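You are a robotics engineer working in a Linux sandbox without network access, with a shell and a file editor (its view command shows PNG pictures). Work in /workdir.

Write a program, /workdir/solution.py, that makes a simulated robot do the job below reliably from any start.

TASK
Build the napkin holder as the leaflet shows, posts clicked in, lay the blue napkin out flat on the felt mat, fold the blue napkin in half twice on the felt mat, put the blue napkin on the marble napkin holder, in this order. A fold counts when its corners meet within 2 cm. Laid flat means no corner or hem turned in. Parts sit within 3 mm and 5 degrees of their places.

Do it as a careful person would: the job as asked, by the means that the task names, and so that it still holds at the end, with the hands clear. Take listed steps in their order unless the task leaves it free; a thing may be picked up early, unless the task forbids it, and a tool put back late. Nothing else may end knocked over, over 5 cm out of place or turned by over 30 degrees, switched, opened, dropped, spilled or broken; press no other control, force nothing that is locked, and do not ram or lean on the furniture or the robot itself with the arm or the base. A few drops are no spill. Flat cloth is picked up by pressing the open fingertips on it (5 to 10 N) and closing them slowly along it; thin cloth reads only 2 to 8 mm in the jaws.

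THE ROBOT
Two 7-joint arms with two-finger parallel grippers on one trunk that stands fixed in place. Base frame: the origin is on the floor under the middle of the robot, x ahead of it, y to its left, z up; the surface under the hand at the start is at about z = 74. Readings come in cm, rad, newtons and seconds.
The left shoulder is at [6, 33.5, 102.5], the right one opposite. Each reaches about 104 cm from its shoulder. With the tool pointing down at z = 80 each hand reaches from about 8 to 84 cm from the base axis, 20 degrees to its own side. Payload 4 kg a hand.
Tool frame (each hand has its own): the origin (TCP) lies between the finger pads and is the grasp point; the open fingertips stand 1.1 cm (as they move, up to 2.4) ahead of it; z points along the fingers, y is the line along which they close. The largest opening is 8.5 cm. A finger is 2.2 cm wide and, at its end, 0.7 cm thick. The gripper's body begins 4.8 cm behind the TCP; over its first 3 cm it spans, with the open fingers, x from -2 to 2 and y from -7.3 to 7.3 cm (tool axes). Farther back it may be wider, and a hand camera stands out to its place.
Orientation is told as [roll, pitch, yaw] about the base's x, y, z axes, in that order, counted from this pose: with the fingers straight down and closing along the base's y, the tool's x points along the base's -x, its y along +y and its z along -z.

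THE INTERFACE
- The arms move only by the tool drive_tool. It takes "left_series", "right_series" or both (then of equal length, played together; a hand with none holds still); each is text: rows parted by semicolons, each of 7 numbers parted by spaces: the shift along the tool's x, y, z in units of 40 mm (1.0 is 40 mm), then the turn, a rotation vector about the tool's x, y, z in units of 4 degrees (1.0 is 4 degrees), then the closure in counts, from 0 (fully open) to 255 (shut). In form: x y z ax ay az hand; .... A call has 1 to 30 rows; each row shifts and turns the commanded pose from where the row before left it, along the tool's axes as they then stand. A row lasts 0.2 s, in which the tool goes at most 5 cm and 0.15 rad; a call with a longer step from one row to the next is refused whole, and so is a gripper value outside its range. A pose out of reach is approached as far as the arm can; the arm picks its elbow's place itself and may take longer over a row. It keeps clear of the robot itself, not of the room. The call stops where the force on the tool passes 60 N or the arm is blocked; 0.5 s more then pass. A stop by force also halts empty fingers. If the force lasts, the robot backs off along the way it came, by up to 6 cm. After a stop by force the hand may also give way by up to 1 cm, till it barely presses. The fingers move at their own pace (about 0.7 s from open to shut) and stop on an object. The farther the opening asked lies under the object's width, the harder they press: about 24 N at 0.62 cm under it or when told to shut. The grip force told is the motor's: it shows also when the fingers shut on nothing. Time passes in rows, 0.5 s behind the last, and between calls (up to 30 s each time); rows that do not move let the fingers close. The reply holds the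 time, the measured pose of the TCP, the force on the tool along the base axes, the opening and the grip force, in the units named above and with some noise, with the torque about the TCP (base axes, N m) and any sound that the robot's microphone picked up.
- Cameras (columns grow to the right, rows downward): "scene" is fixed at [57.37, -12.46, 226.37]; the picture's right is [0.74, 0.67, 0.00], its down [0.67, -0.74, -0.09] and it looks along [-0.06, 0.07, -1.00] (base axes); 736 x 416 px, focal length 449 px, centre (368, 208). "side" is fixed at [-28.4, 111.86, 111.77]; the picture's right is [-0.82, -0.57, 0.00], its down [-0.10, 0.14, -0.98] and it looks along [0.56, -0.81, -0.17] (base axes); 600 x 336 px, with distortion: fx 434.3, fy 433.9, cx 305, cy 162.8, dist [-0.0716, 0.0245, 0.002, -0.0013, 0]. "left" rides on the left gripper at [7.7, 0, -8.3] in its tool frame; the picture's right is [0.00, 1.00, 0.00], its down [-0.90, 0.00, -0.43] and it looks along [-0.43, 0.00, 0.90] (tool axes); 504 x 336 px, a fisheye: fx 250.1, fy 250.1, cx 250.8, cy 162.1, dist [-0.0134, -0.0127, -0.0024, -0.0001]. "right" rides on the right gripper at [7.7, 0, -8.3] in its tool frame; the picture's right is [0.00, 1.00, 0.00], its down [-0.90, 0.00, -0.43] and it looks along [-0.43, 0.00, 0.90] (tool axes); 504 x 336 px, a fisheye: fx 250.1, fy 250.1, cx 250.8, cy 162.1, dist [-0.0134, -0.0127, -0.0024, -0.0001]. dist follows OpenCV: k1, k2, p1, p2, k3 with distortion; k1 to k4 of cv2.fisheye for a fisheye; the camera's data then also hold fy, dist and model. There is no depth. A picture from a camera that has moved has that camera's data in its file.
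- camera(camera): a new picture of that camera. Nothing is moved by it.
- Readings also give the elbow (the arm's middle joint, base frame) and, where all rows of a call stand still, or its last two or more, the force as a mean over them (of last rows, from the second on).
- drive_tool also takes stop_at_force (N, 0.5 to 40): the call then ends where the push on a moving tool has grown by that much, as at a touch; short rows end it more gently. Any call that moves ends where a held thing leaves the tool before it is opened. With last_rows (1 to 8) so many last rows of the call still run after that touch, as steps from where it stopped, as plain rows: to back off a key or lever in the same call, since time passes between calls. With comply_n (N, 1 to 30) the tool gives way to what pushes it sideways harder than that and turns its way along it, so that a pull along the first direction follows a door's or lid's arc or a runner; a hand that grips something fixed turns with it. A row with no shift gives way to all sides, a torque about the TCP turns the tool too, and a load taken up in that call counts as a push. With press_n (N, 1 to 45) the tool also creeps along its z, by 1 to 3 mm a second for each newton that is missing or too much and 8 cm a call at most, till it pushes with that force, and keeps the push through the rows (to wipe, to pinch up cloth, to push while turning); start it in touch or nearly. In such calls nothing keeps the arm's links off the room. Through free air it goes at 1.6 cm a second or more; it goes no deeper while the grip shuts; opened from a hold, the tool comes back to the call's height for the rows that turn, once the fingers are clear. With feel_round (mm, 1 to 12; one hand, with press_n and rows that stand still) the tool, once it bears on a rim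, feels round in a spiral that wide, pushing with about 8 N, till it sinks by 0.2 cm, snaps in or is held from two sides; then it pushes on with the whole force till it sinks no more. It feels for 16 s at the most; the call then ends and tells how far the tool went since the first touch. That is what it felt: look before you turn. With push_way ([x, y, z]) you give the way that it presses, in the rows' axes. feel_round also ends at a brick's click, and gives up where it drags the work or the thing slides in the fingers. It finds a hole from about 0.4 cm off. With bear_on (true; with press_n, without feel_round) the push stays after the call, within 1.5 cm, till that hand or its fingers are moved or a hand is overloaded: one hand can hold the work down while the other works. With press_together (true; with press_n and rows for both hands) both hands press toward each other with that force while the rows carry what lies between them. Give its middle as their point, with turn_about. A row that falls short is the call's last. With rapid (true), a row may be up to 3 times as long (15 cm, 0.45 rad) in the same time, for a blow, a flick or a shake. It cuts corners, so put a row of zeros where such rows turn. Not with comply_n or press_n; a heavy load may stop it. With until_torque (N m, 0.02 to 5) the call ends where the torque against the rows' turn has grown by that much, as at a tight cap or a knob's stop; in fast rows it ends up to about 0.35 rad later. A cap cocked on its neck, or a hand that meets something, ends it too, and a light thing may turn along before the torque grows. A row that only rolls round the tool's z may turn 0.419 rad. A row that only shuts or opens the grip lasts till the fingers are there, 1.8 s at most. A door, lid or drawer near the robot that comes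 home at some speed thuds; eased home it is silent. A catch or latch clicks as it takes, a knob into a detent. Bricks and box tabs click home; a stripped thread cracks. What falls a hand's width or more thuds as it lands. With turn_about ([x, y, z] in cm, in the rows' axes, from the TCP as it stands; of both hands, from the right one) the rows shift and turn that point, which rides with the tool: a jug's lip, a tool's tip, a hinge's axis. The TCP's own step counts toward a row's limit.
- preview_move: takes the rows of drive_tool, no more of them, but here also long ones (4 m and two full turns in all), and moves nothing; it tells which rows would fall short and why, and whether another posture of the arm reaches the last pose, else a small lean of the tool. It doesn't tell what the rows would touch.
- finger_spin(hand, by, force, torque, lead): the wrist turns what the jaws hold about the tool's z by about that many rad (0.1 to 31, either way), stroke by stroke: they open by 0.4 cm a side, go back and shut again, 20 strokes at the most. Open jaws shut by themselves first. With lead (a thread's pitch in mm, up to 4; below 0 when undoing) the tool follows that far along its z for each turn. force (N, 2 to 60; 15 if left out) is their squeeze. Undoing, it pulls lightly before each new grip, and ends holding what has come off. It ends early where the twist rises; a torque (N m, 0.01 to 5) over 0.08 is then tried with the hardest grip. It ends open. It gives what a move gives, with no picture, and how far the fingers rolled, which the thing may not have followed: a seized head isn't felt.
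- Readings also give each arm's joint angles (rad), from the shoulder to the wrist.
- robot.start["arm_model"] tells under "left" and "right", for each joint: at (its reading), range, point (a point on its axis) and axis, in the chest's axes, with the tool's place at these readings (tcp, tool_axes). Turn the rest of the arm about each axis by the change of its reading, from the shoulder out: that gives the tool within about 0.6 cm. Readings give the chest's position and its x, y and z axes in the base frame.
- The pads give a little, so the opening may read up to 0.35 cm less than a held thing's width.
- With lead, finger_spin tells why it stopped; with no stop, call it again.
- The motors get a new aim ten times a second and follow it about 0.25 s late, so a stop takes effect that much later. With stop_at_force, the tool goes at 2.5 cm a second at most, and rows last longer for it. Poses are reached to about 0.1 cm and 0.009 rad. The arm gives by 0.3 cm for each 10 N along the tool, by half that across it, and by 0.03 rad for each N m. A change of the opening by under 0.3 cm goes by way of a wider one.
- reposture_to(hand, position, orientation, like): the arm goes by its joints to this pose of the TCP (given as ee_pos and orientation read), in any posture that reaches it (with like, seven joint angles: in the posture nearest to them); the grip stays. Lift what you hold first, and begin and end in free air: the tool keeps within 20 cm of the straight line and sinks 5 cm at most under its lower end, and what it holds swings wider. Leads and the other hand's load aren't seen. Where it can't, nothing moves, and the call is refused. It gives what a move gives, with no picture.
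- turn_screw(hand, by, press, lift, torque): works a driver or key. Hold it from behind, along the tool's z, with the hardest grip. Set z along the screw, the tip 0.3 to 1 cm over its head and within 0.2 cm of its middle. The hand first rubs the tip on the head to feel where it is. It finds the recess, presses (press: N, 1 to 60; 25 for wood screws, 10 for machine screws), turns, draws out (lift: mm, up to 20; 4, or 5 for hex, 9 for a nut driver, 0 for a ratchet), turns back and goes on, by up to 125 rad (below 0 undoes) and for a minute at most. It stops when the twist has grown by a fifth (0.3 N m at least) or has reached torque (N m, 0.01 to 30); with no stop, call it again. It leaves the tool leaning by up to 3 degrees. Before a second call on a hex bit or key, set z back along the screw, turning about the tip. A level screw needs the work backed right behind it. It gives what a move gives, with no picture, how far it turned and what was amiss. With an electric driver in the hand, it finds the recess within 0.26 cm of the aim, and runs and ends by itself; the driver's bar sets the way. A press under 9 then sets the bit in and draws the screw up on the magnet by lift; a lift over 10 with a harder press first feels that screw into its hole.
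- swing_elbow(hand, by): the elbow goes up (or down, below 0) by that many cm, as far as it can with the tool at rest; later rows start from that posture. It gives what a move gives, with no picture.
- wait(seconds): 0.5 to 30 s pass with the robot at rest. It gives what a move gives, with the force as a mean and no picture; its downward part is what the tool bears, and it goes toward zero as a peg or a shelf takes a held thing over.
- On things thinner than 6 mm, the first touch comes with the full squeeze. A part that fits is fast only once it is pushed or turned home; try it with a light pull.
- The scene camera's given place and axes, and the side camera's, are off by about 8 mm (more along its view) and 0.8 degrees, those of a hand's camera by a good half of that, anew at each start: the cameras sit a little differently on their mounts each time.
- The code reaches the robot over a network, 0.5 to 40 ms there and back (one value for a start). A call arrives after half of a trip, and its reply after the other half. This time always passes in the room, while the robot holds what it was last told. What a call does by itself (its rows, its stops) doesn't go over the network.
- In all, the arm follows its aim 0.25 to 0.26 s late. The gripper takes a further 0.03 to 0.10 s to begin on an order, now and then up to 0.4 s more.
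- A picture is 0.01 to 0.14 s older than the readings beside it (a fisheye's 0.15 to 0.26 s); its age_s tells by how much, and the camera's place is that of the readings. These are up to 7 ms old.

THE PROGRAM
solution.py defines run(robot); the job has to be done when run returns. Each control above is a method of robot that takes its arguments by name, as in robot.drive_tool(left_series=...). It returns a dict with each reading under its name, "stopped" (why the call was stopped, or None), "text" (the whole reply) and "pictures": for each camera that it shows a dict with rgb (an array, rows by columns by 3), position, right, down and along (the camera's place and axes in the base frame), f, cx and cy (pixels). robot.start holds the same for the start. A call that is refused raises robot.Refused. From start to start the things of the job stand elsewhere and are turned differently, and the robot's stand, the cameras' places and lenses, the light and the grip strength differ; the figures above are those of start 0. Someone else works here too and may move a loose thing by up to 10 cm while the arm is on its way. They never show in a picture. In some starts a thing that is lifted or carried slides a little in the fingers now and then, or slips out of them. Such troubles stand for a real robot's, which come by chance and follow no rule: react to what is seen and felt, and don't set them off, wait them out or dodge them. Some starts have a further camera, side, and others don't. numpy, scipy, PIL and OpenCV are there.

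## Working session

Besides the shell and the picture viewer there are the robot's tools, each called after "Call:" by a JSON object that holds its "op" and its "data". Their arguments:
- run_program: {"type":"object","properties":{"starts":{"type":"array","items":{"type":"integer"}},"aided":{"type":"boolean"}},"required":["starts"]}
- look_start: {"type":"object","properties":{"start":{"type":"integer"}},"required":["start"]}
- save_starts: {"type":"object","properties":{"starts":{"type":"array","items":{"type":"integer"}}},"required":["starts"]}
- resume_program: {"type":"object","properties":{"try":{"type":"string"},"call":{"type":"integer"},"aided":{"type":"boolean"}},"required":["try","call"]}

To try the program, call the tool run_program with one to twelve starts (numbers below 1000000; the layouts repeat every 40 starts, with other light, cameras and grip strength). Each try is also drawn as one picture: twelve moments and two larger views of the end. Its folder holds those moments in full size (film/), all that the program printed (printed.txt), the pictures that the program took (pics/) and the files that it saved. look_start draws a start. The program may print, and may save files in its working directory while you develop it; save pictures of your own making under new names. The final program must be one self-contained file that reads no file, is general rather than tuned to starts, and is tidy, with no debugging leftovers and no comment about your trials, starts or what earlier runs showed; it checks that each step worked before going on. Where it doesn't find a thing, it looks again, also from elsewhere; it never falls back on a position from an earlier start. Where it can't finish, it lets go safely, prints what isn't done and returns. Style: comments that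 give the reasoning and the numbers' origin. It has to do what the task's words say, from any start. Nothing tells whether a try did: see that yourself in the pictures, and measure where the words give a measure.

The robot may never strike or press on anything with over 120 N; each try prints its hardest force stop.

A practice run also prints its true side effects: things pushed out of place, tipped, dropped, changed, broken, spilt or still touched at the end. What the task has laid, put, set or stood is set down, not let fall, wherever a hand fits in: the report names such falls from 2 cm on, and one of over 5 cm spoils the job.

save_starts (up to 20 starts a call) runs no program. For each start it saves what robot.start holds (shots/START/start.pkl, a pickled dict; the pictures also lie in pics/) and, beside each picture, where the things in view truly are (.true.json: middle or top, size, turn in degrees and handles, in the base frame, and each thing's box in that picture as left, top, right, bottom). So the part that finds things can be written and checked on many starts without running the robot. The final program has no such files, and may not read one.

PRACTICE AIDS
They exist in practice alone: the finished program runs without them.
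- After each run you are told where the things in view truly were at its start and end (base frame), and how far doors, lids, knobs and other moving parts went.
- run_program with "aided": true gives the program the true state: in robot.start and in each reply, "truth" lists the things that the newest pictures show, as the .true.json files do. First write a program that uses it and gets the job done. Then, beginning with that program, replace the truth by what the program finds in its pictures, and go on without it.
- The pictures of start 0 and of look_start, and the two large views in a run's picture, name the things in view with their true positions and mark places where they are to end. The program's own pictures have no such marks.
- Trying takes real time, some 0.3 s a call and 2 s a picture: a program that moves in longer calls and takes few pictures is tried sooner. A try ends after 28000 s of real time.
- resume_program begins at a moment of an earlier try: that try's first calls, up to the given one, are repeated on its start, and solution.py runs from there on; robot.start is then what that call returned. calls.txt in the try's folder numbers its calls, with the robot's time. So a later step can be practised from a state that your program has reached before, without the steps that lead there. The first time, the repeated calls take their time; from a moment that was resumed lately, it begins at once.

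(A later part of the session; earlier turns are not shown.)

```bash
cd /workdir && cat src/70_fold.py; cat dev/spy.py dev/m2.py dev/m3.py dev/m5.py dev/m6.py dev/B.sh dev/R.sh dev/X.sh
```

```text
# ---------------------------------------------------------------------------------------------
# Folding the napkin and putting it on the holder
# ---------------------------------------------------------------------------------------------

FLAP = 2.6  # so much cloth stands up between the jaws when they clamp an edge
CLAMP = 4.0  # the opening for that


class Folder(Cloth):
    def first_fold(self, outline):
        """Lift the napkin by the middles of its side hems: both halves hang alike, and are drawn down as one.

        The crease ends on the far side, and the right hand keeps its end. Returns the outline, or None.
        """
        arms, mat, box = self.arms, self.mat, outline.box
        spots = {}
        for hand in HANDS:
            hem = outline.nearest((outline.end(1, SIDE[hand]) + outline.end(-1, SIDE[hand])) / 2)
            spots[hand] = (hem - box.left * SIDE[hand] * 1.3, tool(box.yaw + math.pi / 2))
            self.side[hand] = 0.0
        self.bench.rise("right", 92)
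        arms.move({hand: (at(xy, 95), axes) for hand, (xy, axes) in spots.items()})
        self.pinch(spots)
        if not all(map(self.holds, HANDS)):
            return None
        span, axes = self.span(), tool(mat.yaw + math.pi / 2)
        crease = max(60 - mat.middle[0], 1.5)  # where both hands reach the second fold, with the hems on the mat

        def both(ahead, height):
            """A little to the left, which keeps the knuckles off the holder in the second fold."""
            return {hand: tips(at(mat.place(ahead, 1.3 + SIDE[hand] * span / 2), MAT_Z + height), axes) for hand in HANDS}

        # The way down runs flat enough to keep the hems trailing, so that they can't curl under.
        if not (self.follow([both(0, 10), both(0, 20), both(crease - 22, 20)], 12, rest=4)
                and self.follow([both(crease - back, height) for back, height in ((20, 16), (14, 9), (6, 3.5), (0, 0.7))],
                                10, rest=2)):
            return None
        self.slip_off("left", mat.ahead, 2.5)
        outline = self.overview("left", mat.place(crease - 15, 3), 100)
        note('FOLD1', self.bench.robot.n, fold_gaps())  # DEV
        return outline

    def slip_off(self, hand, direction, length, climb=0.0):
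        """Open a hand while it moves on, so that the trailing finger doesn't push the cloth back."""
        position, axes = self.arms.aim[hand]
        self.arms.play({hand: [(position + at(direction, climb) * s, axes, grip_for(min(2 * s, 2.0)))
                               for s in np.arange(0.5, length + 0.1, 0.5)]})
        self.lift_off([hand])
        del self.side[hand]

    def pin(self, hand, xy, axes, inward):
        """Bear on all layers with the inner finger; the other one waits beyond their edge."""
        axes, spot = tilt(axes, inward, -3 * DEG), xy - inward * CLAMP / 2
        self.hover({hand: (spot, axes)}, grip_for(CLAMP), 1.6)
        self.arms.shift(hand, -UP * 2.5, speed=3, stop_at_force=2)
        self.arms.go(hand, rest=3, press_n=5, bear_on=True)

    def clamp(self, hand, inward):
        """Shut the outer finger on the layers that stand up beside the pinning one."""
        arms = self.arms
        position, axes = arms.aim[hand]
        self.side[hand] = 0.0
        arms.play({hand: [(position + at(inward * k * CLAMP / 2, min(0.25, 0.5 * k)), axes, grip_for(CLAMP * (1 - k)))
                          for k in np.r_[np.linspace(0, 1, 8)[1:], 1, 1, 1]]})
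        note('SHUT', arms.opening("left"), arms.opening("right"), gaps_now())  # DEV
        return self.holds(hand)

    def second_fold(self, outline):
        """Carry the right half over onto the left one.

        A pinch takes the upper layer alone. So the left hand pins both near corners with one finger, the
        right hand raises their hems against the other, and the left hand shuts on them.
        """
        arms = self.arms
        near_right, near_left = outline.end(-1, -1), outline.end(-1, 1)
        hem = Frame(near_right, heading(near_left - near_right) - math.pi / 2)
        width, left, ahead = norm(near_left - near_right), at(hem.left, 0), at(hem.ahead, 0)
        pin, held, upright = at(hem.place(1.6, FLAP), MAT_Z + 0.1), self.fingertips("right"), tool(hem.yaw, 20 * DEG)
        note('HEM', near_right, near_left, held)  # DEV

        def turned(part):
            """The right hand turns half round with its end of the crease; at first it leans away from the left one."""
            return tilt(tool(hem.yaw + math.pi * (0.5 - part)), hem.ahead, -10 * DEG * (1 - part))

        arms.go("right", *tips(held + UP * 0.6, turned(0)), speed=8)
        arms.go("left", *tips(at(hem.place(1.6, 14), MAT_Z + 7), upright, grip_for(CLAMP)))  # under the right forearm
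        self.pin("left", pin[:2], upright, hem.left)
        reach = norm(pin - held)
        raised = [{"right": tips(pin + left * s + UP * z + ahead * math.sqrt(reach ** 2 - s ** 2 - z ** 2), turned(part))}
                  for s, z, part in ((-1, 4, 0), (2, 7, 0.2), (5, 8, 0.4), (8, 7, 0.5))]
        if not (self.follow(raised, 8, rest=2) and self.clamp("left", hem.left)):
            return None
        # The hands stop short, as the cloth that hangs from them stretches out when they let go.
        starts = {"left": pin[:2], "right": held[:2]}
        ends = {hand: xy + hem.left * (width - 2 * hem.local(xy)[1]) for hand, xy in starts.items()}
        goals = []
        for k, height, part in ((0.25, 8, 0.5), (0.5, 10, 0.65), (0.75, 5.5, 0.9), (0.92, 2.4, 1), (1, 1.7, 1)):
            places = {hand: at(starts[hand] + (ends[hand] - starts[hand]) * k, MAT_Z + height) for hand in HANDS}
            places["right"] -= ahead * 1.2 * min(1, (part - 0.5) * 2)
            leans = [tilt(turned(part), way(outward("right", places["right"])), lean * DEG) for lean in range(0, 31, 5)]
            goals.append({"left": tips(places["left"], tilt(upright, -hem.left, 50 * DEG * (part - 0.5))),
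                          "right": tips(places["right"], min(leans, key=lambda axes: strain("right", *tips(places["right"], axes))))})
        if not self.follow(goals, 10, rest=2):
            return None
        note('DOWN2', self.bench.robot.n, gaps_now(1))  # DEV
        self.slip_off("left", hem.left, 3.0, 0.3)
        note('OFF L', gaps_now())  # DEV
        self.slip_off("right", hem.ahead, 2.5)
        self.bench.park("right")
        outline = self.overview("left", hem.place(7, width * 0.75), 94)
        note('FOLD2', self.bench.robot.n, fold_gaps())  # DEV
        return outline

    def roll_up(self, hand, edge, inward, side):
        """Pin all layers with the inner finger and push their edge up into an arch with the other."""
        arms, opening = self.arms, V['deep'] + 1.0
        axes, spot = tilt(tool(side), inward, V['tilt'] * DEG), edge + inward * (V['deep'] - opening / 2)
        self.hover({hand: (spot, axes)}, grip_for(opening), tip_ahead(opening) - 0.9)
        arms.shift(hand, -UP * 2.8, speed=3, stop_at_force=3)
        position = arms.aim[hand][0]
        arms.play({hand: [(position + at(inward * k * opening / 2, tip_ahead(opening * (1 - k)) - tip_ahead(opening)),
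                           axes, grip_for(opening * (1 - k))) for k in np.r_[0, 0, np.linspace(0, 1, 14), 1]]}, press_n=V['force'])
        arms.go(hand, arms.position(hand) + UP * 0.3, rest=2)
        self.side[hand] = 0.0

    def put_on_holder(self, outline):
        """Draw the folded napkin by the middle of its back over the near rail and down onto the marble."""
        arms, holder, box = self.arms, self.bench.holder, outline.box
        back = outline.nearest((outline.end(-1, -1) + outline.end(1, -1)) / 2)
        self.bench.park("left")
        self.roll_up("right", back, box.left, box.yaw)
        note('CLAMPED', arms.opening("right"), gaps_now(1))  # DEV
        if not self.holds("right"):
            return None
        ahead, left = holder.local(self.fingertips("right"))
        stops = np.array([(ahead, left, MAT_Z + 1.3), (ahead * 0.9, left - 2, MAT_Z + 1.3), (0, 27, MAT_Z + 1.3),
                          (0, 22, MAT_Z + 1.3), (0, 15, 84.3), (0, 8, 84.3), (0, 2, 82), (0, -1.5, 79), (0, -3.8, MARBLE_Z + 1.2)])
        # The napkin swings in behind the hand like a trailer 11 cm long. The hand turns with it, or
        # the upper layer, which slides most easily, would be twisted against the others.
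        goals, place, yaw, first = [], holder.place(ahead, left), box.yaw, left
        for left in np.linspace(left, stops[-1, 1], 30)[1:]:
            ahead, z = (np.interp(-left, -stops[:, 1], stops[:, k]) for k in (0, 2))
            step, place = holder.place(ahead, left) - place, holder.place(ahead, left)
            yaw += step @ way(yaw) / V['ell']
            lean = np.interp(left, (first - 5, first), (V['lean'], 0)) * DEG
            goals.append({"right": tips(at(place, z), tilt(tool(yaw), -left_of(way(yaw)), lean))})
        if DETAIL:  # DEV
            for a, b in ((0, 10), (10, 17), (17, 23)):  # DEV
                self.follow(goals[a:b], 9)  # DEV
                note('DRAGGED', gaps_now(0))  # DEV
            goals = goals[23:]  # DEV
        if not self.follow(goals, 9, rest=2):
            return None
        note('DOWN3', gaps_now(1))  # DEV
        position, axes = arms.aim["right"]
        arms.play({"right": [(position + at(-holder.left * k * 1.5, 0.5 * k), axes, grip_for(1.2 + 3 * k))
                             for k in np.linspace(0, 1, 6)[1:]]})
        del self.side["right"]
        arms.shift("right", -axes[:, 2] * 10, speed=8)
        self.bench.rise("right", 92)
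        view = self.bench.look_at("right", at(holder.middle, MARBLE_Z), 96, holder.yaw, 20 * DEG, 0)
        outline = find_napkin([view], holder.middle, 20, MARBLE_Z + 0.5)
        note('PUT', self.bench.robot.n, outline.share, holder.local(outline.box.middle), outline.size, outline.box.yaw / DEG, outline.dent, napkin(), fold_gaps())  # DEV
        return outline

# ---- development only ----
import time, pickle, json, sys
class Spy:
    def __init__(s, robot):
        s.r=robot; s.start=robot.start; s.Refused=robot.Refused; s.f=open('log.txt','w'); s.n=0; s.pics=[]; s.keep={}; s.truth=robot.start.get('truth'); s.t0=time.time(); s.state=robot.start
        global SPY; SPY=s
    def note(s,*a):
        s.f.write('## '+' '.join(str(np.round(x,2).tolist()) if isinstance(x,np.ndarray) else ('%.2f'%x if isinstance(x,float) else str(x)) for x in a)+'\n'); s.f.flush()
    def __getattr__(s, name):
        fn=getattr(s.r,name)
        def call(**kw):
            t=time.time(); s.n+=1
            try: r=fn(**kw)
            except s.Refused as e:
                s.note('REFUSED',name,e); raise
            if 'truth' in r: s.truth=r['truth']
            if name=='camera':
                p=dict(r['pictures'][kw['camera']]); p.pop('rgb')
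                s.pics.append(dict(n=s.n,cam=kw['camera'],pic=p,state={k:v for k,v in s.state.items() if k not in('pictures','text','truth','arm_model')},truth=r.get('truth'),keep=dict(s.keep),rgb=cv2.imencode('.png',r['pictures'][kw['camera']]['rgb'])[1]))
                nap=[t for t in r.get('truth',[]) if t['name']=='blue napkin']
                s.f.write('%d pic#%d %s %s\n'%(s.n,len(s.pics)-1,kw['camera'],(nap[0]['own_corners'],nap[0]['lies_open']) if nap else ''))
            elif 'clock' in r:
                s.state=r
                hs=[h for h in HANDS if h+'_series' in kw or kw.get('hand')==h] or HANDS
                o={k:v for k,v in kw.items() if 'series' not in k and k not in('hand','position','orientation','like')}
                extra=[l for l in r['text'].split('\n') if not l.startswith(('clock','left_','right_','chest','left joints','right joints'))]
                s.f.write('%d %.1f (%.0f) %s %s'%(s.n,r['clock'],time.time()-s.t0,name[:5],o or ''))
                for h in hs:
                    q=r[h+'_joint angles']
                    s.f.write(' | %s %s %s F%s o%.2f/%.0f e%.0f,%.0f q%.1f,%.1f,%.1f,%.1f'%(h[0].upper(),r[h+'_ee_pos'],np.round(np.degrees(r[h+'_orientation']),1).tolist(),r[h+'_ft_force'],r[h+'_opening'],r[h+'_grasp_force'],r[h+'_elbow'][1],r[h+'_elbow'][2],q[2],q[4],q[5],q[6]))
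                s.f.write(' '+' / '.join(extra).replace('the force on the tool changed by as much as was asked','FORCE').split('; the commanded')[0][:170]+'\n')
            s.f.flush()
            return r
        return call
    def things(s,name): return [t for t in s.truth if t['name']==name]
    def done(s):
        pickle.dump(s.pics,open('pics.pkl','wb'))
def note(*a): SPY.note(*a)
def run(robot):
    s=Spy(robot)
    try: main(s)
    except Exception:
        import traceback; s.note(traceback.format_exc()); print(traceback.format_exc()[-600:])
    finally: s.done()

def truth(name,key='centre',near=None):
    T=[t[key] for t in (SPY.truth or []) if t['name']==name]
    if near is not None and T: T=min(T,key=lambda c:norm(np.array(c[:2])-near[:2]))
    return 'T%s'%T

def napkin():
    T=[t for t in (SPY.truth or []) if t['name']=='blue napkin']
    return 'T%s %s'%(np.round(T[0]['own_corners'],1).tolist(),T[0]['lies_open']) if T else 'T-'

ROUNDS=6
def _nap():
    T=[t for t in (SPY.truth or []) if t['name']=='blue napkin']
    return np.array(T[0]['own_corners']) if T else None
def corner_off(xy):
    C=_nap()
    return 'T-' if C is None else 'off%s'%np.sort(np.linalg.norm(C[:,:2]-xy[:2],axis=1))[:2].round(1).tolist()
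def fold_gaps():
    C=_nap()
    if C is None: return 'T-'
    return 'gaps%s'%sorted(round(norm(a-b),1) for a,b in itertools.combinations(C,2))
DETAIL=0
def gaps_now(pics=0):
    if not DETAIL: return ''
    if pics:
        for h in HANDS: SPY.camera(camera=h)
    SPY.camera(camera='scene')
    return napkin()+' '+fold_gaps()
V=dict(deep=6.0,tilt=2,force=16,lean=20,ell=8)

def main(robot):
    b=Bench(robot); b.get_ready(); b.survey(); Builder(b).build(); note('BUILT',robot.n)
    b.park('right'); b.true_camera('left'); note('READY',robot.n)
    o=Spreader(b).spread(); note('FLAT',robot.n)
    f=Folder(b); o=f.first_fold(o)
    o=o and f.second_fold(o)
    o=o and f.put_on_holder(o)
    note('END',bool(o)); f.let_go()

DETAIL=1
def main(robot):
    b=restore(robot)
    S=Spreader(b); o=S.overview('left',b.mat.place(-4,2)); note('ISFLAT',S.is_flat(o),robot.n)
    f=Folder(b); o=f.first_fold(o)
    o=o and f.second_fold(o)
    o=o and f.put_on_holder(o)
    note('END',bool(o)); f.let_go()

DETAIL=1; VV=dict()
def main(robot):
    V.update(VV); b=restore(robot); f=Folder(b)
    o=find_napkin([b.look('left')],b.mat.middle,30,MAT_Z+0.3); note('START',gaps_now())
    o=f.put_on_holder(o)

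DETAIL=1
def grab(f,hand,edge,inward,side,op,deep,force,tl=3,stay=1.0,n=14,lean=0):
    A=f.arms
    axes=tilt(tool(side,lean*DEG),inward,tl*DEG); c=edge+inward*(deep-op/2); dz=2.45-tip_ahead(op)
    f.side[hand]=0.0
    A.move({hand:tips(at(c,MAT_Z+7)+axes[:,2]*dz,axes,grip_for(op))})
    A.move({hand:tips(at(c,MAT_Z+1.6)+axes[:,2]*dz,axes)},speed=10)
    A.shift(hand,-UP*2.8,speed=3,stop_at_force=3)
    p=A.aim[hand][0]
    ks=np.r_[0,0,np.linspace(0,1,n),1,1]
    A.play({hand:[(p+at(inward*k*op/2*stay,0)-axes[:,2]*(tip_ahead(op*(1-k))-tip_ahead(op)),axes,grip_for(op*(1-k))) for k in ks]},press_n=force)
    A.move({hand:(A.position(hand)+UP*0.3,None)},rest=2)
    note('GRAB',A.opening(hand),gaps_now(1),f.bench.robot.n)
def through(A,hand,P,**kw):
    """Play poses; go on after a stop for a thing that left the tool."""
    while P:
        a0=A.aim[hand][0].copy()
        if A.play({hand:P},**kw): return
        import re
        k=int(re.search(r'row (\d+)',A.state['text'].split('stopped in')[1]).group(1))
        note('RESUME',k); P=P[max(k-1,1):]
def thumb(f,hand,edge,inward,side,deep,force,steps,gap=1.0,look=()):
    A=f.arms; op=deep+gap; a0=math.atan2(0.3,op)
    f.side[hand]=0.0
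    def pose(pin,ang,o,dz=0):
        ax=tilt(tool(side),inward,ang); y=ax[:,1]*np.sign(ax[:2,1]@inward)
        return pin+UP*(dz+0.55*math.sin(max(0,-ang)))-y*o/2-ax[:,2]*tip_ahead(o),ax,grip_for(o)
    pin=at(edge+inward*deep,MAT_Z+0.3)
    A.move({hand:pose(pin+UP*6,a0,op)}); A.move({hand:pose(pin+UP*1.2,a0,op)},speed=10)
    A.shift(hand,-UP*2.5,speed=3,stop_at_force=3)
    A.go(hand,rest=3,press_n=force,bear_on=True)
    z=A.aim[hand][0][2]-pose(pin,a0,op)[0][2]; pin=pin+UP*z; note('PIN',pin,A.force(hand))
    last=(a0/DEG,op,0)
    for n,(ang,o,dz,rows) in enumerate(steps):
        P=[pose(pin,(last[0]+(ang-last[0])*k)*DEG,last[1]+(o-last[1])*k,last[2]+(dz-last[2])*k) for k in np.linspace(0,1,rows+1)[1:]]
        through(A,hand,P+P[-1:]*(2 if n in look else 0)); last=(ang,o,dz)
        if n in look: note('STEP',n,A.force(hand),gaps_now(1))
    A.go(hand,rest=2)
    note('GRAB',A.opening(hand),A.force(hand),gaps_now(1),f.bench.robot.n)
def along(f,hand,c,axes,op,force,n=10,drift=np.zeros(3)):
    A=f.arms; dz=2.45-tip_ahead(op); f.side[hand]=0.0
    A.move({hand:tips(at(c,MAT_Z+7)+axes[:,2]*dz,axes,grip_for(op))})
    A.move({hand:tips(at(c,MAT_Z+1.6)+axes[:,2]*dz,axes)},speed=10)
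    A.shift(hand,-UP*2.8,speed=3,stop_at_force=3)
    p=A.aim[hand][0]
    A.play({hand:[(p+drift*k-axes[:,2]*(tip_ahead(op*(1-k))-tip_ahead(op)),axes,grip_for(op*(1-k))) for k in np.r_[0,0,np.linspace(0,1,n),1]]},press_n=force)
    A.move({hand:(A.position(hand)+UP*0.3,None)},rest=2)
    note('GRAB',A.opening(hand),gaps_now(1),f.bench.robot.n)
def pin2(f,hand,xy,axes,inward,op,force=6,tl=-1.0):
    A=f.arms; axes=tilt(axes,inward,tl*DEG); c=xy-inward*op/2; dz=2.45-tip_ahead(op)
    A.move({hand:tips(at(c,MAT_Z+7)+axes[:,2]*dz,axes,grip_for(op))})
    A.move({hand:tips(at(c,MAT_Z+1.6)+axes[:,2]*dz,axes)},speed=10)
    A.shift(hand,-UP*2.5,speed=3,stop_at_force=2)
    A.go(hand,rest=3,press_n=force,bear_on=True)
def clamp2(f,hand,inward,op,n=12,up=0.3):
    A=f.arms; p,axes=A.aim[hand]; f.side[hand]=0.0
    through(A,hand,[(p+at(inward*k*op/2,up*k**3)-axes[:,2]*(tip_ahead(op*(1-k))-tip_ahead(op)),axes,grip_for(op*(1-k))) for k in np.r_[np.linspace(0,1,n)[1:],1,1,1]])
    note('SHUT',A.opening(hand),A.force(hand),gaps_now(1))
def main(robot):
    b=restore(robot); f=Folder(b); A=f.arms
    o=find_napkin([b.look('left')],b.mat.middle,30,MAT_Z+0.3); note('START',gaps_now())
    box=o.box; back=o.nearest((o.end(-1,-1)+o.end(1,-1))/2)
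    A.straighten('left',0.0)
    near=o.nearest(o.end(-1,-1)+box.ahead*2.0)
    exec(open('/dev/null').read())
    EXPERIMENT
#!/bin/bash
cd /workdir; cat src/[1-8]*.py dev/spy.py dev/$1.py > solution.py; python -c "import solution"
#!/bin/bash
# R.sh RUN MAIN: build for resuming RUN (restores calibration, mat and holder)
cd /workdir; python - "$1" <<'P' > tmp/keep.py
import sys,pickle,re,glob,numpy as np,os
d='runs/'+sys.argv[1]; s=d.split('start')[-1]
k=pickle.load(open(d+'/pics.pkl','rb'))[-1]['keep']
L=open(d+'/log.txt').read()
def fr(n):
    m=re.findall(r'## %s (\[.*?\]) (\S+)'%n,L)[-1]; return 'Frame(%s,%s*DEG)'%m
print('def restore(robot):\n    b=Bench(robot); b.mat=%s; b.holder=%s'%(fr('MAT'),fr('HOLDER')))
print("    note('MAT',b.mat.middle,b.mat.yaw/DEG); note('HOLDER',b.holder.middle,b.holder.yaw/DEG)")
for h in k: print('    b.mount[%r],b.balance[%r]=robot.keep[%r]=np.array(%s),np.array(%s)'%(h,h,h,k[h][0].tolist(),np.array(k[h][1],float).tolist()))
print('    return b')
P
cat src/[1-8]*.py dev/spy.py tmp/keep.py dev/$2.py > solution.py; python -c "import solution"
#!/bin/bash
# X.sh RUN MAIN: like R.sh, with EXPERIMENT replaced by stdin
cd /workdir; python - $2 3<&0 <<'P'
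import sys,os
code=os.fdopen(3).read()
s=open('dev/%s.py'%sys.argv[1]).read().replace("    exec(open('/dev/null').read())\n","").replace('    EXPERIMENT\n',''.join('    '+l+'\n' for l in code.strip('\n').split('\n')))
open('dev/_x.py','w').write(s)
P
dev/R.sh $1 _x
```

```bash
cd /workdir && cat src/40_work.py src/50_holder.py
```

```text
# ---------------------------------------------------------------------------------------------
# Looking
# ---------------------------------------------------------------------------------------------

SIDE = {"left": 1, "right": -1}
PARKED = {"left": np.array([38.0, 44.0, 106.0]), "right": np.array([30.0, -34.0, 104.0])}
SWIVEL = {"left": 0.0, "right": 0.25}  # the third joint with the elbow up; the right one keeps off the wall
SIGHT = unit([-0.27, 0.0, 0.96])  # in the tool's axes: the middle of what the fingers leave free


class Bench:
    """The arms and their cameras, and what is known of the table."""

    def __init__(self, robot):
        self.robot, self.arms = robot, Arms(robot)
        self.mount = {hand: np.zeros(6) for hand in HANDS}
        self.balance = {hand: np.ones(3) for hand in HANDS}
        self.mat = self.holder = None

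    def look(self, hand):
        """A picture with the arm at rest; it is up to 0.26 s old and the arm as much behind its aim."""
        self.arms.wait(0.5)
        note('LOOK', sys._getframe(1).f_code.co_name.replace('look_at', sys._getframe(2).f_code.co_name), self.robot.n + 1)  # DEV
        picture = self.robot.camera(camera=hand)["pictures"][hand]
        return View(picture, self.arms.pose(hand), self.arms.opening(hand), self.mount[hand], self.balance[hand])

    def trouble(self, hand, position, axes):
        """The arm's strain, plus how far its wrist would come into the strip before the wall."""
        wrist = position - HAND_LENGTH * axes[:, 2]
        limit = self.mat.middle[1] - 46 if self.mat else -40
        return strain(hand, position, axes) + 3 * max(0, limit - wrist[1])

    def look_at(self, hand, point, z, side, lean=0.0, grip=None):
        """Look at a point with the TCP at the height z, leaning more where the arm's range asks for it."""
        poses = []
        for away, extra in itertools.product((0, 15, 30), (0, 10, -10, 20, -20, 30)):
            axes = tilt(tool(side, lean + extra * DEG), way(outward(hand, point)), away * DEG)
            camera, sight = axes @ CAMERA_IN_TOOL, axes @ SIGHT
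            poses.append((at(point - camera - sight * (point[2] - z - camera[2]) / sight[2], z), axes))
        self.arms.go(hand, *min(poses, key=lambda pose: self.trouble(hand, *pose)), grip)
        return self.look(hand)

    def above(self, hand, z):
        """The place over the hand at a height, drawn toward the shoulder where the arm is too short for it."""
        position, axes = self.arms.aim[hand]
        short = max(0.0, arm_shape(hand, at(position, z), axes)[0] - 71)
        return at(position[:2] - way(outward(hand, position)) * short * 1.2, z)

    def rise(self, hand, z):
        if self.arms.aim[hand][0][2] < z - 0.1:
            self.arms.go(hand, self.above(hand, z), speed=15)

    def park(self, hand):
        """Take a hand out of the way. Moves near the shoulder let the elbow wander, so it is set up again."""
        self.rise(hand, 92)
        self.arms.straighten(hand, SWIVEL[hand], 0.5)
        self.arms.go(hand, PARKED[hand], tool(0), 0)

    def get_ready(self):
        """Bring both arms into the elbow-up posture that the moves are planned for."""
        arms = self.arms
        homes = {"left": np.array([45.0, 24.0, 106.0]), "right": np.array([45.0, -14.0, 106.0])}
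        arms.move({hand: (home, turn(UP * (outward(hand, home) - outward(hand, arms.position(hand))))
                          @ arms.pose(hand)[1], 0) for hand, home in homes.items()})
        arms.move({hand: (home, tool(0, 20 * DEG)) for hand, home in homes.items()})
        for hand in HANDS:
            arms.straighten(hand, SWIVEL[hand])
        self.park("left")

    def survey(self):
        """Find the mat, true the right camera on it, and find the mat again and the marble base."""
        for x, y, z in ((54, -5, 114), (60, -15, 112), (48, 5, 112), (54, -5, 100)):
            view = self.look_at("right", at((x, y), MAT_Z), z, 0, 10 * DEG)
            self.mat = find_mat(view.rebalanced(felt_balance([view], (x, y))))
            if self.mat:
                break
        else:
            raise Failed("the felt mat was not found")
        self.true_camera("right")
        view = self.look_at("right", at(self.mat.place(3, 0), MAT_Z), 117, self.mat.yaw, 20 * DEG)
        self.mat = find_mat(view) or self.mat
        note('MAT', self.mat.middle, self.mat.yaw / DEG, truth('felt mat', 'top'))  # DEV
        self.find_base()

    def true_camera(self, hand):
        for shift in ((0, 0), (-5, 4), (-5, -4)):
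            middle = at(self.mat.place(*shift), MAT_Z)
            views = [self.look_at(hand, middle, z, -SIDE[hand] * side * DEG, lean * DEG)
                     for side, z, lean in ((-60, 96, 0), (0, 86, 20), (70, 86, 0), (140, 92, 10))]
            self.balance[hand] = felt_balance(views, middle)
            self.mount[hand], misfit = calibrate([view.rebalanced(self.balance[hand]) for view in views], middle)
            note('CAL', hand, self.mount[hand][:3], self.mount[hand][3:] / DEG, misfit * 100)  # DEV
            self.robot.keep[hand] = (self.mount[hand], self.balance[hand])  # DEV
            if misfit < 0.04:
                return

    def find_base(self):
        """Look for the marble base where it was last seen, then beside the mat."""
        places = [self.holder.middle] if self.holder else []
        places += [self.mat.place(0, -33), self.mat.place(-8, -40), self.mat.place(6, -25), self.mat.place(0, 0)]
        self.rise("right", 92)
        for place in places:
            holder = find_holder(self.look_at("right", at(place, MARBLE_Z), 104, 0, 10 * DEG))
            if holder:
                self.holder = holder
                note('HOLDER', holder.middle, holder.yaw / DEG, truth('marble napkin holder', 'top'))  # DEV
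                return
        raise Failed("the marble base was not found")

    def floor(self, xy):
        """The height of what a thing at this place lies on."""
        if np.all(np.abs(self.holder.local(xy)) < MARBLE_HALF):
            return MARBLE_Z
        return MAT_Z if np.all(np.abs(self.mat.local(xy)) < MAT_HALF) else TABLE_Z


# ---------------------------------------------------------------------------------------------
# Building the holder, with the right hand
# ---------------------------------------------------------------------------------------------

# Each socket (ahead, left) with the side for the camera there. In this order, and with the posts
# taken from the left, the camera never passes over a seated post; the wall and the leaflet stay clear.
SOCKETS = (((-1, -1), 60 * DEG), ((-1, 1), 60 * DEG), ((1, 1), 125 * DEG), ((1, -1), 125 * DEG))
POST_LEAN = -15 * DEG  # lets the camera see the post's foot past the fingertips
RAIL_GRIP_OFF = 3.2  # so far from its middle, the far eye is in the camera's view
HAND = "right"


class Builder:
    def __init__(self, bench):
        self.bench, self.arms = bench, bench.arms
        self.seated, self.stray = [], False

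    def build(self):
        for corner, side in SOCKETS:
            for _ in range(5):
                if self.set_post(np.array(corner), side):
                    break
            else:
                raise Failed("a post is not clicked in")
        for side in (-1, 1):
            for _ in range(5):
                if self.set_rail(side):
                    break
            else:
                raise Failed("a rail is not on its posts")

    def holds(self, least):
        return least < self.arms.opening(HAND) < least + 1.1

    def touch_down(self, position, axes, floor):
        """Sink with open fingers till they touch, and back off a little; False if they land too high."""
        arms = self.arms
        ahead = -2.45 * axes[2, 2] + 1.1 * abs(axes[2, 0])  # from the TCP down to the fingers' lowest corner
        arms.settle(HAND, at(position, floor + ahead + 2.0), axes)
        arms.shift(HAND, -UP * 2.6, speed=2.5, stop_at_force=3)
        height = arms.position(HAND)[2] - ahead - floor
        arms.shift(HAND, UP * 0.12)
        return height < 0.5

    def release(self, rise_to=90):
        self.arms.go(HAND, grip=grip_for(3.0), rest=1)
        self.bench.rise(HAND, rise_to)

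    def set_down(self, position, axes):
        """Lower what the hand holds at a pose till it bears, and let go."""
        self.arms.go(HAND, position, axes, speed=12)
        self.arms.shift(HAND, -UP * 6, speed=2.5, stop_at_force=2.5)
        self.release()

    # Posts

    def two_views(self, point, z):
        bench = self.bench
        bench.rise(HAND, 90)
        return [bench.look_at(HAND, point + at(bench.holder.left * y, 0), z, bench.holder.yaw, 10 * DEG, 0)
                for y in (6, -1)]

    def take_from_block(self):
        """Take the leftmost post out of the block."""
        holder = self.bench.holder
        for ahead, left, z in ((19, 0, 95), (17, 8, 102)):
            block = at(holder.place(ahead, left), 81)
            posts = [xy for xy in find_standing_posts(self.two_views(block, z), block[:2], 22, POST_IN_BLOCK_Z)
                     if np.abs(holder.local(xy)).max() > MARBLE_HALF + 1]
            note('POSTS', np.array(posts), truth('brass post'))  # DEV
            for xy in sorted(posts, key=lambda xy: -holder.local(xy)[1]):
                held = self.take_standing(xy, POST_IN_BLOCK_Z, 125 * DEG)
                if held:
                    return held
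        self.stray = True
        return None

    def take_standing(self, xy, z, side):
        """Lift a post that stands with its middle at the height z. Returns how it lies in the hand."""
        bench, arms = self.bench, self.arms
        axes = tool(bench.holder.yaw + side, POST_LEAN)
        arms.go(HAND, at(xy, 90), axes, grip_for(3.0))
        arms.go(HAND, at(xy, z + 7.2))
        close = find_standing_posts([bench.look(HAND)], xy, 2.0, z)
        note('CLOSE', np.array(close), truth('brass post', near=xy))  # DEV
        if close:
            arms.settle(HAND, at(close[0], z + 6.7), axes)
            if arms.shift(HAND, -UP * 6.25, speed=8):
                middle = axes.T @ (at(close[0], z) - arms.position(HAND))
                arms.go(HAND, grip=255, rest=1)
                if self.holds(0.9) and arms.go(HAND, at(close[0], 81.8), speed=2.5, stop_at_force=12):
                    return middle * (1, 0, 1), axes.T @ UP
        self.release()
        return None

    def take_stray(self, side):
        """Search the table for a post that has slipped out of the hand, and take it up."""
        bench, holder = self.bench, self.bench.holder
        for ahead, left in ((0, 0), (-9, -4), (14, 0), (-4, 22), (10, 28)):
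            place = holder.place(ahead, left)
            views = self.two_views(at(place, MARBLE_Z), 100)
            lying = [(score, post, z) for z in (MARBLE_Z, TABLE_Z, MAT_Z)
                     for score, post in find_lying_posts(views, place, 24, z) if bench.floor(post.middle) == z]
            note('LYING', [(round(s, 2), p.middle.round(1).tolist(), round(p.yaw / DEG), z) for s, p, z in lying], truth('brass post'))  # DEV
            if lying:
                return self.take_lying(*max(lying, key=lambda found: found[0])[1:])
            for z in (MARBLE_Z, TABLE_Z):
                for xy in find_standing_posts(views, place, 24, z + POST_HALF):
                    known = any(norm(holder.local(xy) - np.array(corner) * SOCKET_OFF) < 2 for corner in self.seated)
                    if bench.floor(xy) == z and not known and (z == MARBLE_Z or holder.local(xy)[0] < MARBLE_HALF):
                        return self.take_standing(xy, z + POST_HALF, side), POST_LEAN
        self.stray = False
        return None, 0.0

    def take_lying(self, post, floor):
        """Lay a post on the marble with its head to the left, and take it again with the hand leaning by
        45 degrees. Half a turn of the wrist then stands it upright."""
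        bench, arms, holder = self.bench, self.arms, self.bench.holder
        for lean in (0.0, 45 * DEG):
            sides = [post.yaw + math.pi] if lean else [post.yaw, post.yaw + math.pi]
            side = min(sides, key=lambda side: strain(HAND, at(post.middle, 78), tool(side)) + abs(wrap(side - 1)))
            view = bench.look_at(HAND, at(post.middle, floor), 87, side, lean * 0.7, grip_for(3.0))
            close = find_lying_posts([view], post.middle, 3.0, floor)
            note('CLOSE', [(round(s, 2), p.middle.round(2).tolist(), round(p.yaw / DEG)) for s, p in close], truth('brass post', near=post.middle), truth('brass post', 'yaw'))  # DEV
            if not close:
                return None, 0.0
            post = max(close, key=lambda found: found[0])[1]
            if lean and abs(wrap(post.yaw + math.pi - side)) > 1:
                return None, 0.0
            axes = tool(side + wrap(post.yaw - side, math.pi), lean)
            landed = self.touch_down(at(post.place(1.0 if lean else 0, 0), 0) - 2.4 * axes[:, 2], axes, floor)
            held = axes.T @ (at(post.middle, floor + 0.7) - arms.position(HAND)) * (1, 0, 1), axes.T @ at(post.ahead, 0)
            if landed:
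                arms.go(HAND, grip=255, rest=1)
            if not (landed and self.holds(0.9)):
                self.release()
                return None, 0.0
            bench.rise(HAND, 82 if floor == MARBLE_Z else 87)
            if not lean:
                axes = turn(UP * wrap(holder.yaw + math.pi / 2 - post.yaw)) @ axes
                post, floor = Frame(holder.middle, holder.yaw + math.pi / 2), MARBLE_Z
                arms.go(HAND, at(post.middle, arms.aim[HAND][0][2]), speed=12)
                self.set_down(at(post.middle, 80), axes)
        arms.go(HAND, at(holder.middle, 86), speed=10)
        arms.go(HAND, axes=tool(holder.yaw + math.pi / 2, -45 * DEG))
        return held, -45 * DEG

    def set_post(self, corner, side):
        """Fetch a post and click it into the socket at this corner."""
        bench, arms = self.bench, self.arms
        held, lean = self.take_stray(side) if self.stray else (self.take_from_block(), POST_LEAN)
        if held is None:
            return False
        self.stray = True  # until it is in its socket
        if lean != POST_LEAN:
            side = math.pi / 2
        ahead, left = bench.holder.local(arms.position(HAND))
        if ahead > MARBLE_HALF:  # pass between the far sockets
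            arms.go(HAND, at(bench.holder.place(SOCKET_OFF, np.clip(left, -5, 5)), 81.8), speed=15)
        for height in (1.6, 4.0, 4.0):
            holder = bench.holder
            axes = tool(holder.yaw + side, lean)
            # The look is taken over the marble, beside the socket, where a post that slips falls least far.
            foot = held[0] - held[1] * POST_HALF
            beside = holder.place(*corner * (SOCKET_OFF - np.array([3.4, 0.8])))
            arms.go(HAND, at(beside, SOCKET_Z + height) - axes @ foot, axes, speed=15)
            view = bench.look(HAND)
            if not self.holds(0.9):
                self.release()
                return False
            held = find_in_hand(view, post_shape, *held, np.arange(-4.4, 1.3, 0.4)) or held
            note('HELD', arms.position(HAND) + arms.pose(HAND)[1] @ held[0], arms.pose(HAND)[1] @ held[1], truth('brass post', near=arms.position(HAND)))  # DEV
            socket = find_socket(view, holder.place(*corner * SOCKET_OFF), 2.0)
            note('SOCKET', socket, holder.place(*corner * SOCKET_OFF))  # DEV
            if socket is None:
                if height > 2:
                    bench.find_base()
                continue
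            axes = turn(np.cross(axes @ held[1], UP)) @ axes
            clicked = self.insert(socket, axes, held[0] - held[1] * POST_HALF)
            note('INSERT', clicked, truth('brass post', near=socket))  # DEV
            if clicked:
                self.release()
                self.seated.append(corner)
                self.stray = False
                return True
            arms.shift(HAND, UP * 2.8, speed=5)
        self.set_down(at(bench.holder.middle, MARBLE_Z + 2.5) - axes @ (held[0] - held[1] * POST_HALF), axes)
        return False

    def insert(self, socket, axes, foot):
        """Push the held post's foot into the socket. True if it then withstands a light pull."""
        arms = self.arms
        down = [float(v) for v in axes.T @ -UP]

        def depth():
            return SOCKET_Z - (arms.position(HAND) + axes @ foot)[2]

        arms.go(HAND, at(socket, SOCKET_Z + 1.6) - axes @ foot, axes, speed=10)
        arms.settle(HAND, at(socket, SOCKET_Z + 0.8) - axes @ foot, axes)
        arms.shift(HAND, -UP * 2.6, speed=2, stop_at_force=6)
        snapped = arms.heard("snap")
        note('depth', depth(), snapped)  # DEV
        if not snapped and depth() < 0.55:  # the pin is 1.05 cm long: it stands on the rim
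            arms.go(HAND, rest=2, press_n=12, feel_round=4, push_way=down)
            snapped = arms.heard("snap")
            note('felt', depth(), snapped)  # DEV
        if not snapped and self.holds(0.9):
            arms.shift(HAND, -UP * 1.2, speed=1.5, stop_at_force=15)
            note('pushed', depth(), arms.heard("snap"))  # DEV
        arms.go(HAND, arms.position(HAND) + UP * 0.05)
        return self.holds(0.9) and not arms.shift(HAND, UP * 0.7, speed=0.7, stop_at_force=3) and self.holds(0.9)

    # Rails

    def seated_post(self, corner):
        """Where the head of the post at this corner stands, seen from close by."""
        bench = self.bench
        for z in (90, 94):
            xy = bench.holder.place(*np.array(corner) * SOCKET_OFF)
            found = find_standing_posts([bench.look_at(HAND, at(xy, 82), z, bench.holder.yaw)], xy, 2.0, POST_SEATED_Z)
            note('HEAD', np.array(found), truth('brass post', near=xy))  # DEV
            if found:
                return found[0]
            bench.find_base()
        raise Failed("a post is missing from its socket")

    def take_rail(self):
        """Pick up a loose rail. Returns how it lies in the hand, and the hand's lean."""
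        bench, arms = self.bench, self.arms
        rails = []
        for frame, ahead, left in ((bench.mat, 0, -3), (bench.holder, 0, 5), (bench.mat, 8, 8), (bench.mat, -8, -10)):
            place = frame.place(ahead, left)
            view = bench.look_at(HAND, at(place, MAT_Z), 108, frame.yaw, 10 * DEG, 0)
            rails = [rail for rail in find_rails(view, place, 32, bench.floor(place) + 0.5)
                     if not self.is_seated(view, rail)]
            if rails:
                break
        note('RAILS', np.array([r.middle for r in rails]), truth('brass rail'))  # DEV
        for rail in sorted(rails, key=lambda rail: norm(rail.middle - bench.holder.middle)):
            floor = bench.floor(rail.middle)
            side, lean = min(((wrap(rail.yaw, math.pi) + half, lean * DEG) for lean in (0, 10, 20, 30)
                              for half in (0, math.pi)),
                             key=lambda o: strain(HAND, at(rail.middle + way(o[0]) * RAIL_GRIP_OFF, 78), tool(*o)))
            arms.go(HAND, at(rail.middle + way(side) * (RAIL_GRIP_OFF - 14 * math.sin(lean)), 89), tool(side, lean),
                    grip_for(3.0))
            close = find_rails(bench.look(HAND), rail.middle, 3.0, floor + 0.5)
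            note('CLOSE', np.array([r.middle for r in close]), truth('brass rail', near=rail.middle))  # DEV
            if not close:
                continue
            side += wrap(close[0].yaw - side, math.pi)
            axes = tool(side, lean)
            if self.touch_down(at(close[0].middle + way(side) * RAIL_GRIP_OFF, 0) - 2 * axes[:, 2], axes, floor):
                middle = axes.T @ (at(close[0].middle, floor + 0.5) - arms.position(HAND))
                arms.go(HAND, grip=255, rest=1)
                if self.holds(0.5):
                    return (middle * (1, 0, 1), axes.T @ at(way(side), 0)), lean
            self.release()
            break
        return None, 0.0

    def is_seated(self, view, rail):
        """Whether what looks like a lying rail is one on the posts, seen against the table."""
        raised = view.on_plane(view.project(at(rail.middle, MAT_Z + 0.5)), RAIL_SEATED_Z)
        ahead, left = self.bench.holder.local(raised)
        return abs(ahead) < 5 and abs(abs(left) - SOCKET_OFF) < 1.2 and abs(wrap(rail.yaw - self.bench.holder.yaw, math.pi)) < 0.1

    def set_rail(self, side):
        """Fetch a rail and lay its eyes over the pins of the two posts on this side."""
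        bench, arms = self.bench, self.arms
        near, far = self.seated_post((-1, side)), self.seated_post((1, side))
        held, lean = self.take_rail()
        if held is None:
            return False
        along = unit(far - near)
        axes = tool(heading(along), lean)
        beside = (near + far) / 2 - left_of(along) * side * 3.5
        arms.go(HAND, at(arms.aim[HAND][0], 85) - UP * (axes @ held[0])[2], speed=12)
        for nudge in ((0, 0), (0.25, 0), (-0.25, 0)):
            arms.go(HAND, at(beside, 85) - axes @ held[0], axes, speed=15)
            view = bench.look(HAND)
            held = self.holds(0.5) and find_in_hand(view, rail_shape, *held, np.arange(-2.4, 2.5, 0.4))
            note('HELD', held and (arms.position(HAND) + arms.pose(HAND)[1] @ held[0]), held and held[1], truth('brass rail', near=arms.position(HAND)))  # DEV
            if not held:
                break
            again = find_standing_posts([view], far, 2.0, POST_SEATED_Z)
            note('FAR', np.array(again), far)  # DEV
            middle = (near + far) / 2 + along * nudge[0]
            arms.go(HAND, at(middle, 85) - axes @ held[0], axes, speed=10)
            arms.settle(HAND, at(middle, RAIL_SEATED_Z + 2.1) - axes @ held[0], axes)
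            arms.shift(HAND, -UP * 2.8, speed=2, stop_at_force=8)
            height = (arms.position(HAND) + axes @ held[0])[2] - RAIL_SEATED_Z
            note('ON', height, truth('brass rail', near=middle))  # DEV
            if height < 0.35 and self.holds(0.5):
                self.release(92)
                return True
            arms.shift(HAND, UP * 2.5, speed=5)
        if self.holds(0.5):
            arms.go(HAND, at(bench.mat.middle, 87), speed=15)
            self.set_down(at(bench.mat.middle, 80), axes)
        self.release()
        return False
```

```bash
cd /workdir && cat src/37_outline.py; sed -n 55,80p dev/_x.py; cat dev/m7.py; grep -n "def \|^class \|^[A-Z_]* =" src/30_vision.py src/35_parts.py; cat dev/n.sh
```

```text
# ---------------------------------------------------------------------------------------------
# Finding the napkin
# ---------------------------------------------------------------------------------------------

EDGE = 36.6  # the napkin's edge, measured lying flat
Corner = namedtuple("Corner", "xy inward angle")


class Outline:
    """The napkin's outline as seen from straight above."""

    def __init__(self, grid, mask, unseen):
        self.grid, self.mask = grid, mask
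        self.cells = grid.place(np.argwhere(mask))
        self.middle = self.cells.mean(0)
        self.share = len(self.cells) * grid.step ** 2 / EDGE ** 2  # of the flat napkin's area
        rim = max(cv2.findContours(mask.astype(np.uint8), cv2.RETR_EXTERNAL, cv2.CHAIN_APPROX_NONE)[0], key=len)
        rim = ndimage.gaussian_filter1d(grid.place(rim[:, 0, ::-1]), 1.5, axis=0, mode="wrap")
        run = np.r_[0, np.cumsum(np.linalg.norm(np.diff(rim, axis=0), axis=1))]
        self.rim = np.stack([np.interp(np.arange(0, run[-1], 0.1), run, rim[:, k]) for k in (0, 1)], axis=1)
        self.cut = self.rim[grid.sample(ndimage.binary_dilation(unseen, iterations=3), self.rim) > 0.5]

    def covers(self, xy):
        return self.grid.sample(self.mask, np.atleast_2d(xy)) > 0.5

    @cached_property
    def corners(self):
        """Where the rim turns outward sharply, judged over 4 cm to either side."""
        before, after = (np.roll(self.rim, k, axis=0) - self.rim for k in (40, -40))
        before, after = (v / np.maximum(np.linalg.norm(v, axis=1, keepdims=True), 1e-9) for v in (before, after))
        angle = np.arccos(np.clip((before * after).sum(1), -1, 1))
        inward = before + after
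        inward /= np.maximum(np.linalg.norm(inward, axis=1, keepdims=True), 1e-9)
        angle[~self.covers(self.rim + inward * 1.2)] = math.pi
        sharpest = (angle == ndimage.minimum_filter1d(angle, 61, mode="wrap")) & (angle < 135 * DEG)
        return [Corner(self.rim[k], inward[k], angle[k]) for k in np.flatnonzero(sharpest)]

    @cached_property
    def box(self):
        """The smallest rectangle round the outline, turned less than 45 degrees from the base's axes."""
        middle, _, degrees = cv2.minAreaRect(self.rim.astype(np.float32))
        return Frame(middle, wrap(degrees * DEG, math.pi / 2))

    @cached_property
    def size(self):
        return np.ptp(self.box.local(self.rim), axis=0)

    def end(self, ahead, left):
        """The point of the rim that reaches farthest into one corner of that rectangle."""
        return self.rim[np.argmax(self.box.local(self.rim) @ (ahead, left))]

    def nearest(self, xy):
        return self.rim[np.argmin(np.linalg.norm(self.rim - xy, axis=1))]

    @cached_property
    def dent(self):
        """How far the rim strays from straight lines between its four ends."""
        ends = [self.end(*signs) for signs in ((1, 1), (-1, 1), (-1, -1), (1, -1))]
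        inside = [(self.rim - a) @ left_of(unit(b - a)) for a, b in zip(ends, ends[1:] + ends[:1])]
        return float(np.abs(np.min(inside, axis=0)).max())

    def tip(self, direction):
        """The corner that stands out farthest in a direction."""
        end = self.rim[np.argmax(self.rim @ direction)]
        near = [corner for corner in self.corners if norm(corner.xy - end) < 3]
        if near:
            return min(near, key=lambda corner: norm(corner.xy - end))
        return Corner(end, unit(self.cells[np.linalg.norm(self.cells - end, axis=1) < 5].mean(0) - end), 150 * DEG)


def find_napkin(views, near, half, z):
    """The outline of the largest blue patch on the level z, or None."""
    grid = Grid(near, half, 0.15 if np.max(half) > 15 else 0.08)
    flats = [view.flatten(view.blue, grid, z) for view in views]
    least = np.min([np.where(known, flat, 9) for flat, known in flats], axis=0)
    blue = grid.blur(np.where(least > 8, 0, np.clip(least, 0, 1)), 0.12) > 0.5
    labels, count = ndimage.label(ndimage.binary_opening(blue, iterations=1))
    if count == 0:
        return None
    mask = ndimage.binary_fill_holes(labels == 1 + np.argmax(np.bincount(labels.ravel())[1:]))
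    return Outline(grid, mask, least > 8) if mask.sum() * grid.step ** 2 > 6 else None

    A.go(hand,rest=3,press_n=force,bear_on=True)
def clamp2(f,hand,inward,op,n=12,up=0.3):
    A=f.arms; p,axes=A.aim[hand]; f.side[hand]=0.0
    through(A,hand,[(p+at(inward*k*op/2,up*k**3)-axes[:,2]*(tip_ahead(op*(1-k))-tip_ahead(op)),axes,grip_for(op*(1-k))) for k in np.r_[np.linspace(0,1,n)[1:],1,1,1]])
    note('SHUT',A.opening(hand),A.force(hand),gaps_now(1))
def main(robot):
    b=restore(robot); f=Folder(b); A=f.arms
    o=find_napkin([b.look('left')],b.mat.middle,30,MAT_Z+0.3); note('START',gaps_now())
    box=o.box; back=o.nearest((o.end(-1,-1)+o.end(1,-1))/2)
    A.straighten('left',0.0)
    near=o.nearest(o.end(-1,-1)+box.ahead*2.0)
    hp=tilt(tool(box.yaw+math.pi,-25*DEG),box.left,3*DEG); spot=near+box.left*(2.6-PINCH/2)
    A.go('left',*tips(at(spot,MAT_Z+7),hp,grip_for(PINCH)))
    ax=tool(box.yaw,-5*DEG)
    A.go('right',*tips(at(back-box.left*12+box.ahead*3,MAT_Z+14),ax,grip_for(8)))
    pin2(f,'right',back+box.left*6.3+box.ahead*0.5,ax,box.left,7.6)
    f.side['left']=0.0
    f.pinch({'left':(spot,hp)},5,at(box.left,0)*PINCH/2); note('HELP',gaps_now(0))
    p=A.aim['left'][0]
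    A.move([{'left':(p+at(box.left*a+box.ahead*c,h),None)} for a,c,h in ((0.6,0.2,2),(2,0.6,3.8),(3.7,1.0,4.6))],speed=6,rest=2); note('RAISED',A.force('left'),gaps_now(1))
    clamp2(f,'right',box.left,7.6)
    A.go('left',grip=grip_for(2.5),rest=1); del f.side['left']
    A.shift('left',at(-box.ahead*4,7),speed=12); b.park('left'); note('FREE',gaps_now(1),robot.n)
    A.shift('right',at(-box.left*10,1.3),speed=8,rest=2); note('DRAG',A.opening('right'),gaps_now(1))

DETAIL=1
def comb(f,hand,xy,by,force,z,axes,grip=255):
    A=f.arms
    A.go(hand,*tips(at(xy,z+11),axes,grip)); A.go(hand,*tips(at(xy,z+1.8),axes),speed=10)
    A.shift(hand,-UP*2.5,speed=3,stop_at_force=1.5)
    A.go(hand,A.aim[hand][0]+at(by,0),speed=3,press_n=force,rest=1)
    note('COMBED',gaps_now(1))
    A.shift(hand,UP*10,speed=10)
def worm(f,hand,xy,d,wide,narrow,force,z,side):
    A=f.arms; axes=tool(side); g=wide-narrow; dz=lambda o:tip_ahead(o)-tip_ahead(wide)
    A.go(hand,*tips(at(xy,z+11),axes,grip_for(wide))); A.go(hand,*tips(at(xy,z+1.2),axes),speed=10)
    A.shift(hand,-UP*2.5,speed=3,stop_at_force=2)
    p=A.aim[hand][0]; n=max(2,int(g/0.4))
    A.play({hand:[(p+at(d*k*g/2,dz(wide-g*k)),axes,grip_for(wide-g*k)) for k in np.r_[0,0,np.linspace(0,1,n+1),1]]},press_n=force)
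    note('GATHERED',A.opening(hand),gaps_now(0)); SPY.camera(camera=hand)
    p=A.aim[hand][0]
    A.play({hand:[(p+at(d*k*g/2,dz(narrow+g*k)-dz(narrow)),axes,grip_for(narrow+g*k)) for k in np.r_[0,np.linspace(0,1,n+1),1]]},press_n=force)
    note('SPREAD',A.opening(hand),gaps_now(0)); SPY.camera(camera=hand)
    A.shift(hand,UP*10,speed=10); note('UP',gaps_now(0))
def main(robot):
    b=restore(robot); f=Folder(b); A=f.arms
    note('START',gaps_now())
    EXPERIMENT
src/30_vision.py:6:CAMERA_IN_TOOL = np.array([7.7, 0.0, -8.3])
src/30_vision.py:9:def tip_ahead(opening):
src/30_vision.py:14:class Grid:
src/30_vision.py:17:    def __init__(self, middle, half, step):
src/30_vision.py:22:    def points(self):
src/30_vision.py:25:    def place(self, cell):
src/30_vision.py:28:    def cell(self, xy):
src/30_vision.py:31:    def sample(self, image, xy):
src/30_vision.py:35:    def blur(self, image, sigma):
src/30_vision.py:39:class View:
src/30_vision.py:42:    def __init__(self, picture, pose, opening, mount=np.zeros(6), balance=np.ones(3)):
src/30_vision.py:51:    def rebalanced(self, balance):
src/30_vision.py:54:    def remount(self, mount):
src/30_vision.py:61:    def _spread(self, angle):
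src/30_vision.py:65:    def project(self, points):
src/30_vision.py:71:    def ray(self, pixels):
src/30_vision.py:79:    def on_plane(self, pixels, z):
src/30_vision.py:83:    def _clear_pixels(self):
src/30_vision.py:100:    def flatten(self, image, grid, z):
src/30_vision.py:108:    def brass(self):
src/30_vision.py:114:    def blue(self):
src/30_vision.py:120:def peak(score):
src/30_vision.py:132:def calibrate(views, middle):
src/30_vision.py:166:        def gaps(trial):
src/30_vision.py:179:def felt_balance(views, middle):
src/35_parts.py:6:MAT_HALF = np.array([20.8, 21.3])
src/35_parts.py:9:POST_HALF = 3.75
src/35_parts.py:12:POST_PROFILE = (((-3.75, 0.22), (-2.7, 0.44)), ((-2.73, 0.63), (-1.0, 0.53)), ((-1.0, 0.53), (2.2, 0.53)),
src/35_parts.py:14:CIRCLE = np.array([way(angle) for angle in np.arange(16) * math.pi / 8])
src/35_parts.py:17:def turned_part(middle, axis, profile):
src/35_parts.py:24:def socket_shape(xy):
src/35_parts.py:28:def post_shape(middle, axis=UP):
src/35_parts.py:32:def head_shape(middle):
src/35_parts.py:37:def rail_shape(middle, along):
src/35_parts.py:46:def agreement(view, bodies, usable=None):
src/35_parts.py:64:def best_fit(score, guess, steps):
src/35_parts.py:73:def brass_from_above(views, grid, z):
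src/35_parts.py:80:def spots(grid, image, sigma, count, least):
src/35_parts.py:87:def bars(grid, image, length, width, count, least):
src/35_parts.py:108:def find_mat(view):
src/35_parts.py:125:    def score(places, yaw, band):
src/35_parts.py:139:def find_socket(view, near, reach):
src/35_parts.py:148:def find_holder(view):
src/35_parts.py:172:def find_standing_posts(views, near, reach, z):
src/35_parts.py:182:def find_rails(view, near, reach, z):
src/35_parts.py:193:def find_lying_posts(views, near, reach, z):
src/35_parts.py:197:        def score(v):
src/35_parts.py:207:def find_in_hand(view, shape, middle, axis, slides):
src/35_parts.py:216:    def place(v):
src/35_parts.py:219:    def score(v):
#!/bin/bash
# n.sh RUNPREFIX [grep] [width]: the notes of runs
cd /workdir; for d in runs/$1*; do echo "== $d"; grep -E "^## |leant|blocked|out of reach|left the tool|pop|thud|Error|Failed" $d/log.txt | grep -v -e LOOK | sed -E 's/^([0-9]+ [0-9.]+).*q[-0-9.,]+/\1/; s/^## //' | grep -E "${2:-.}" | cut -c1-${3:-120}; done
```

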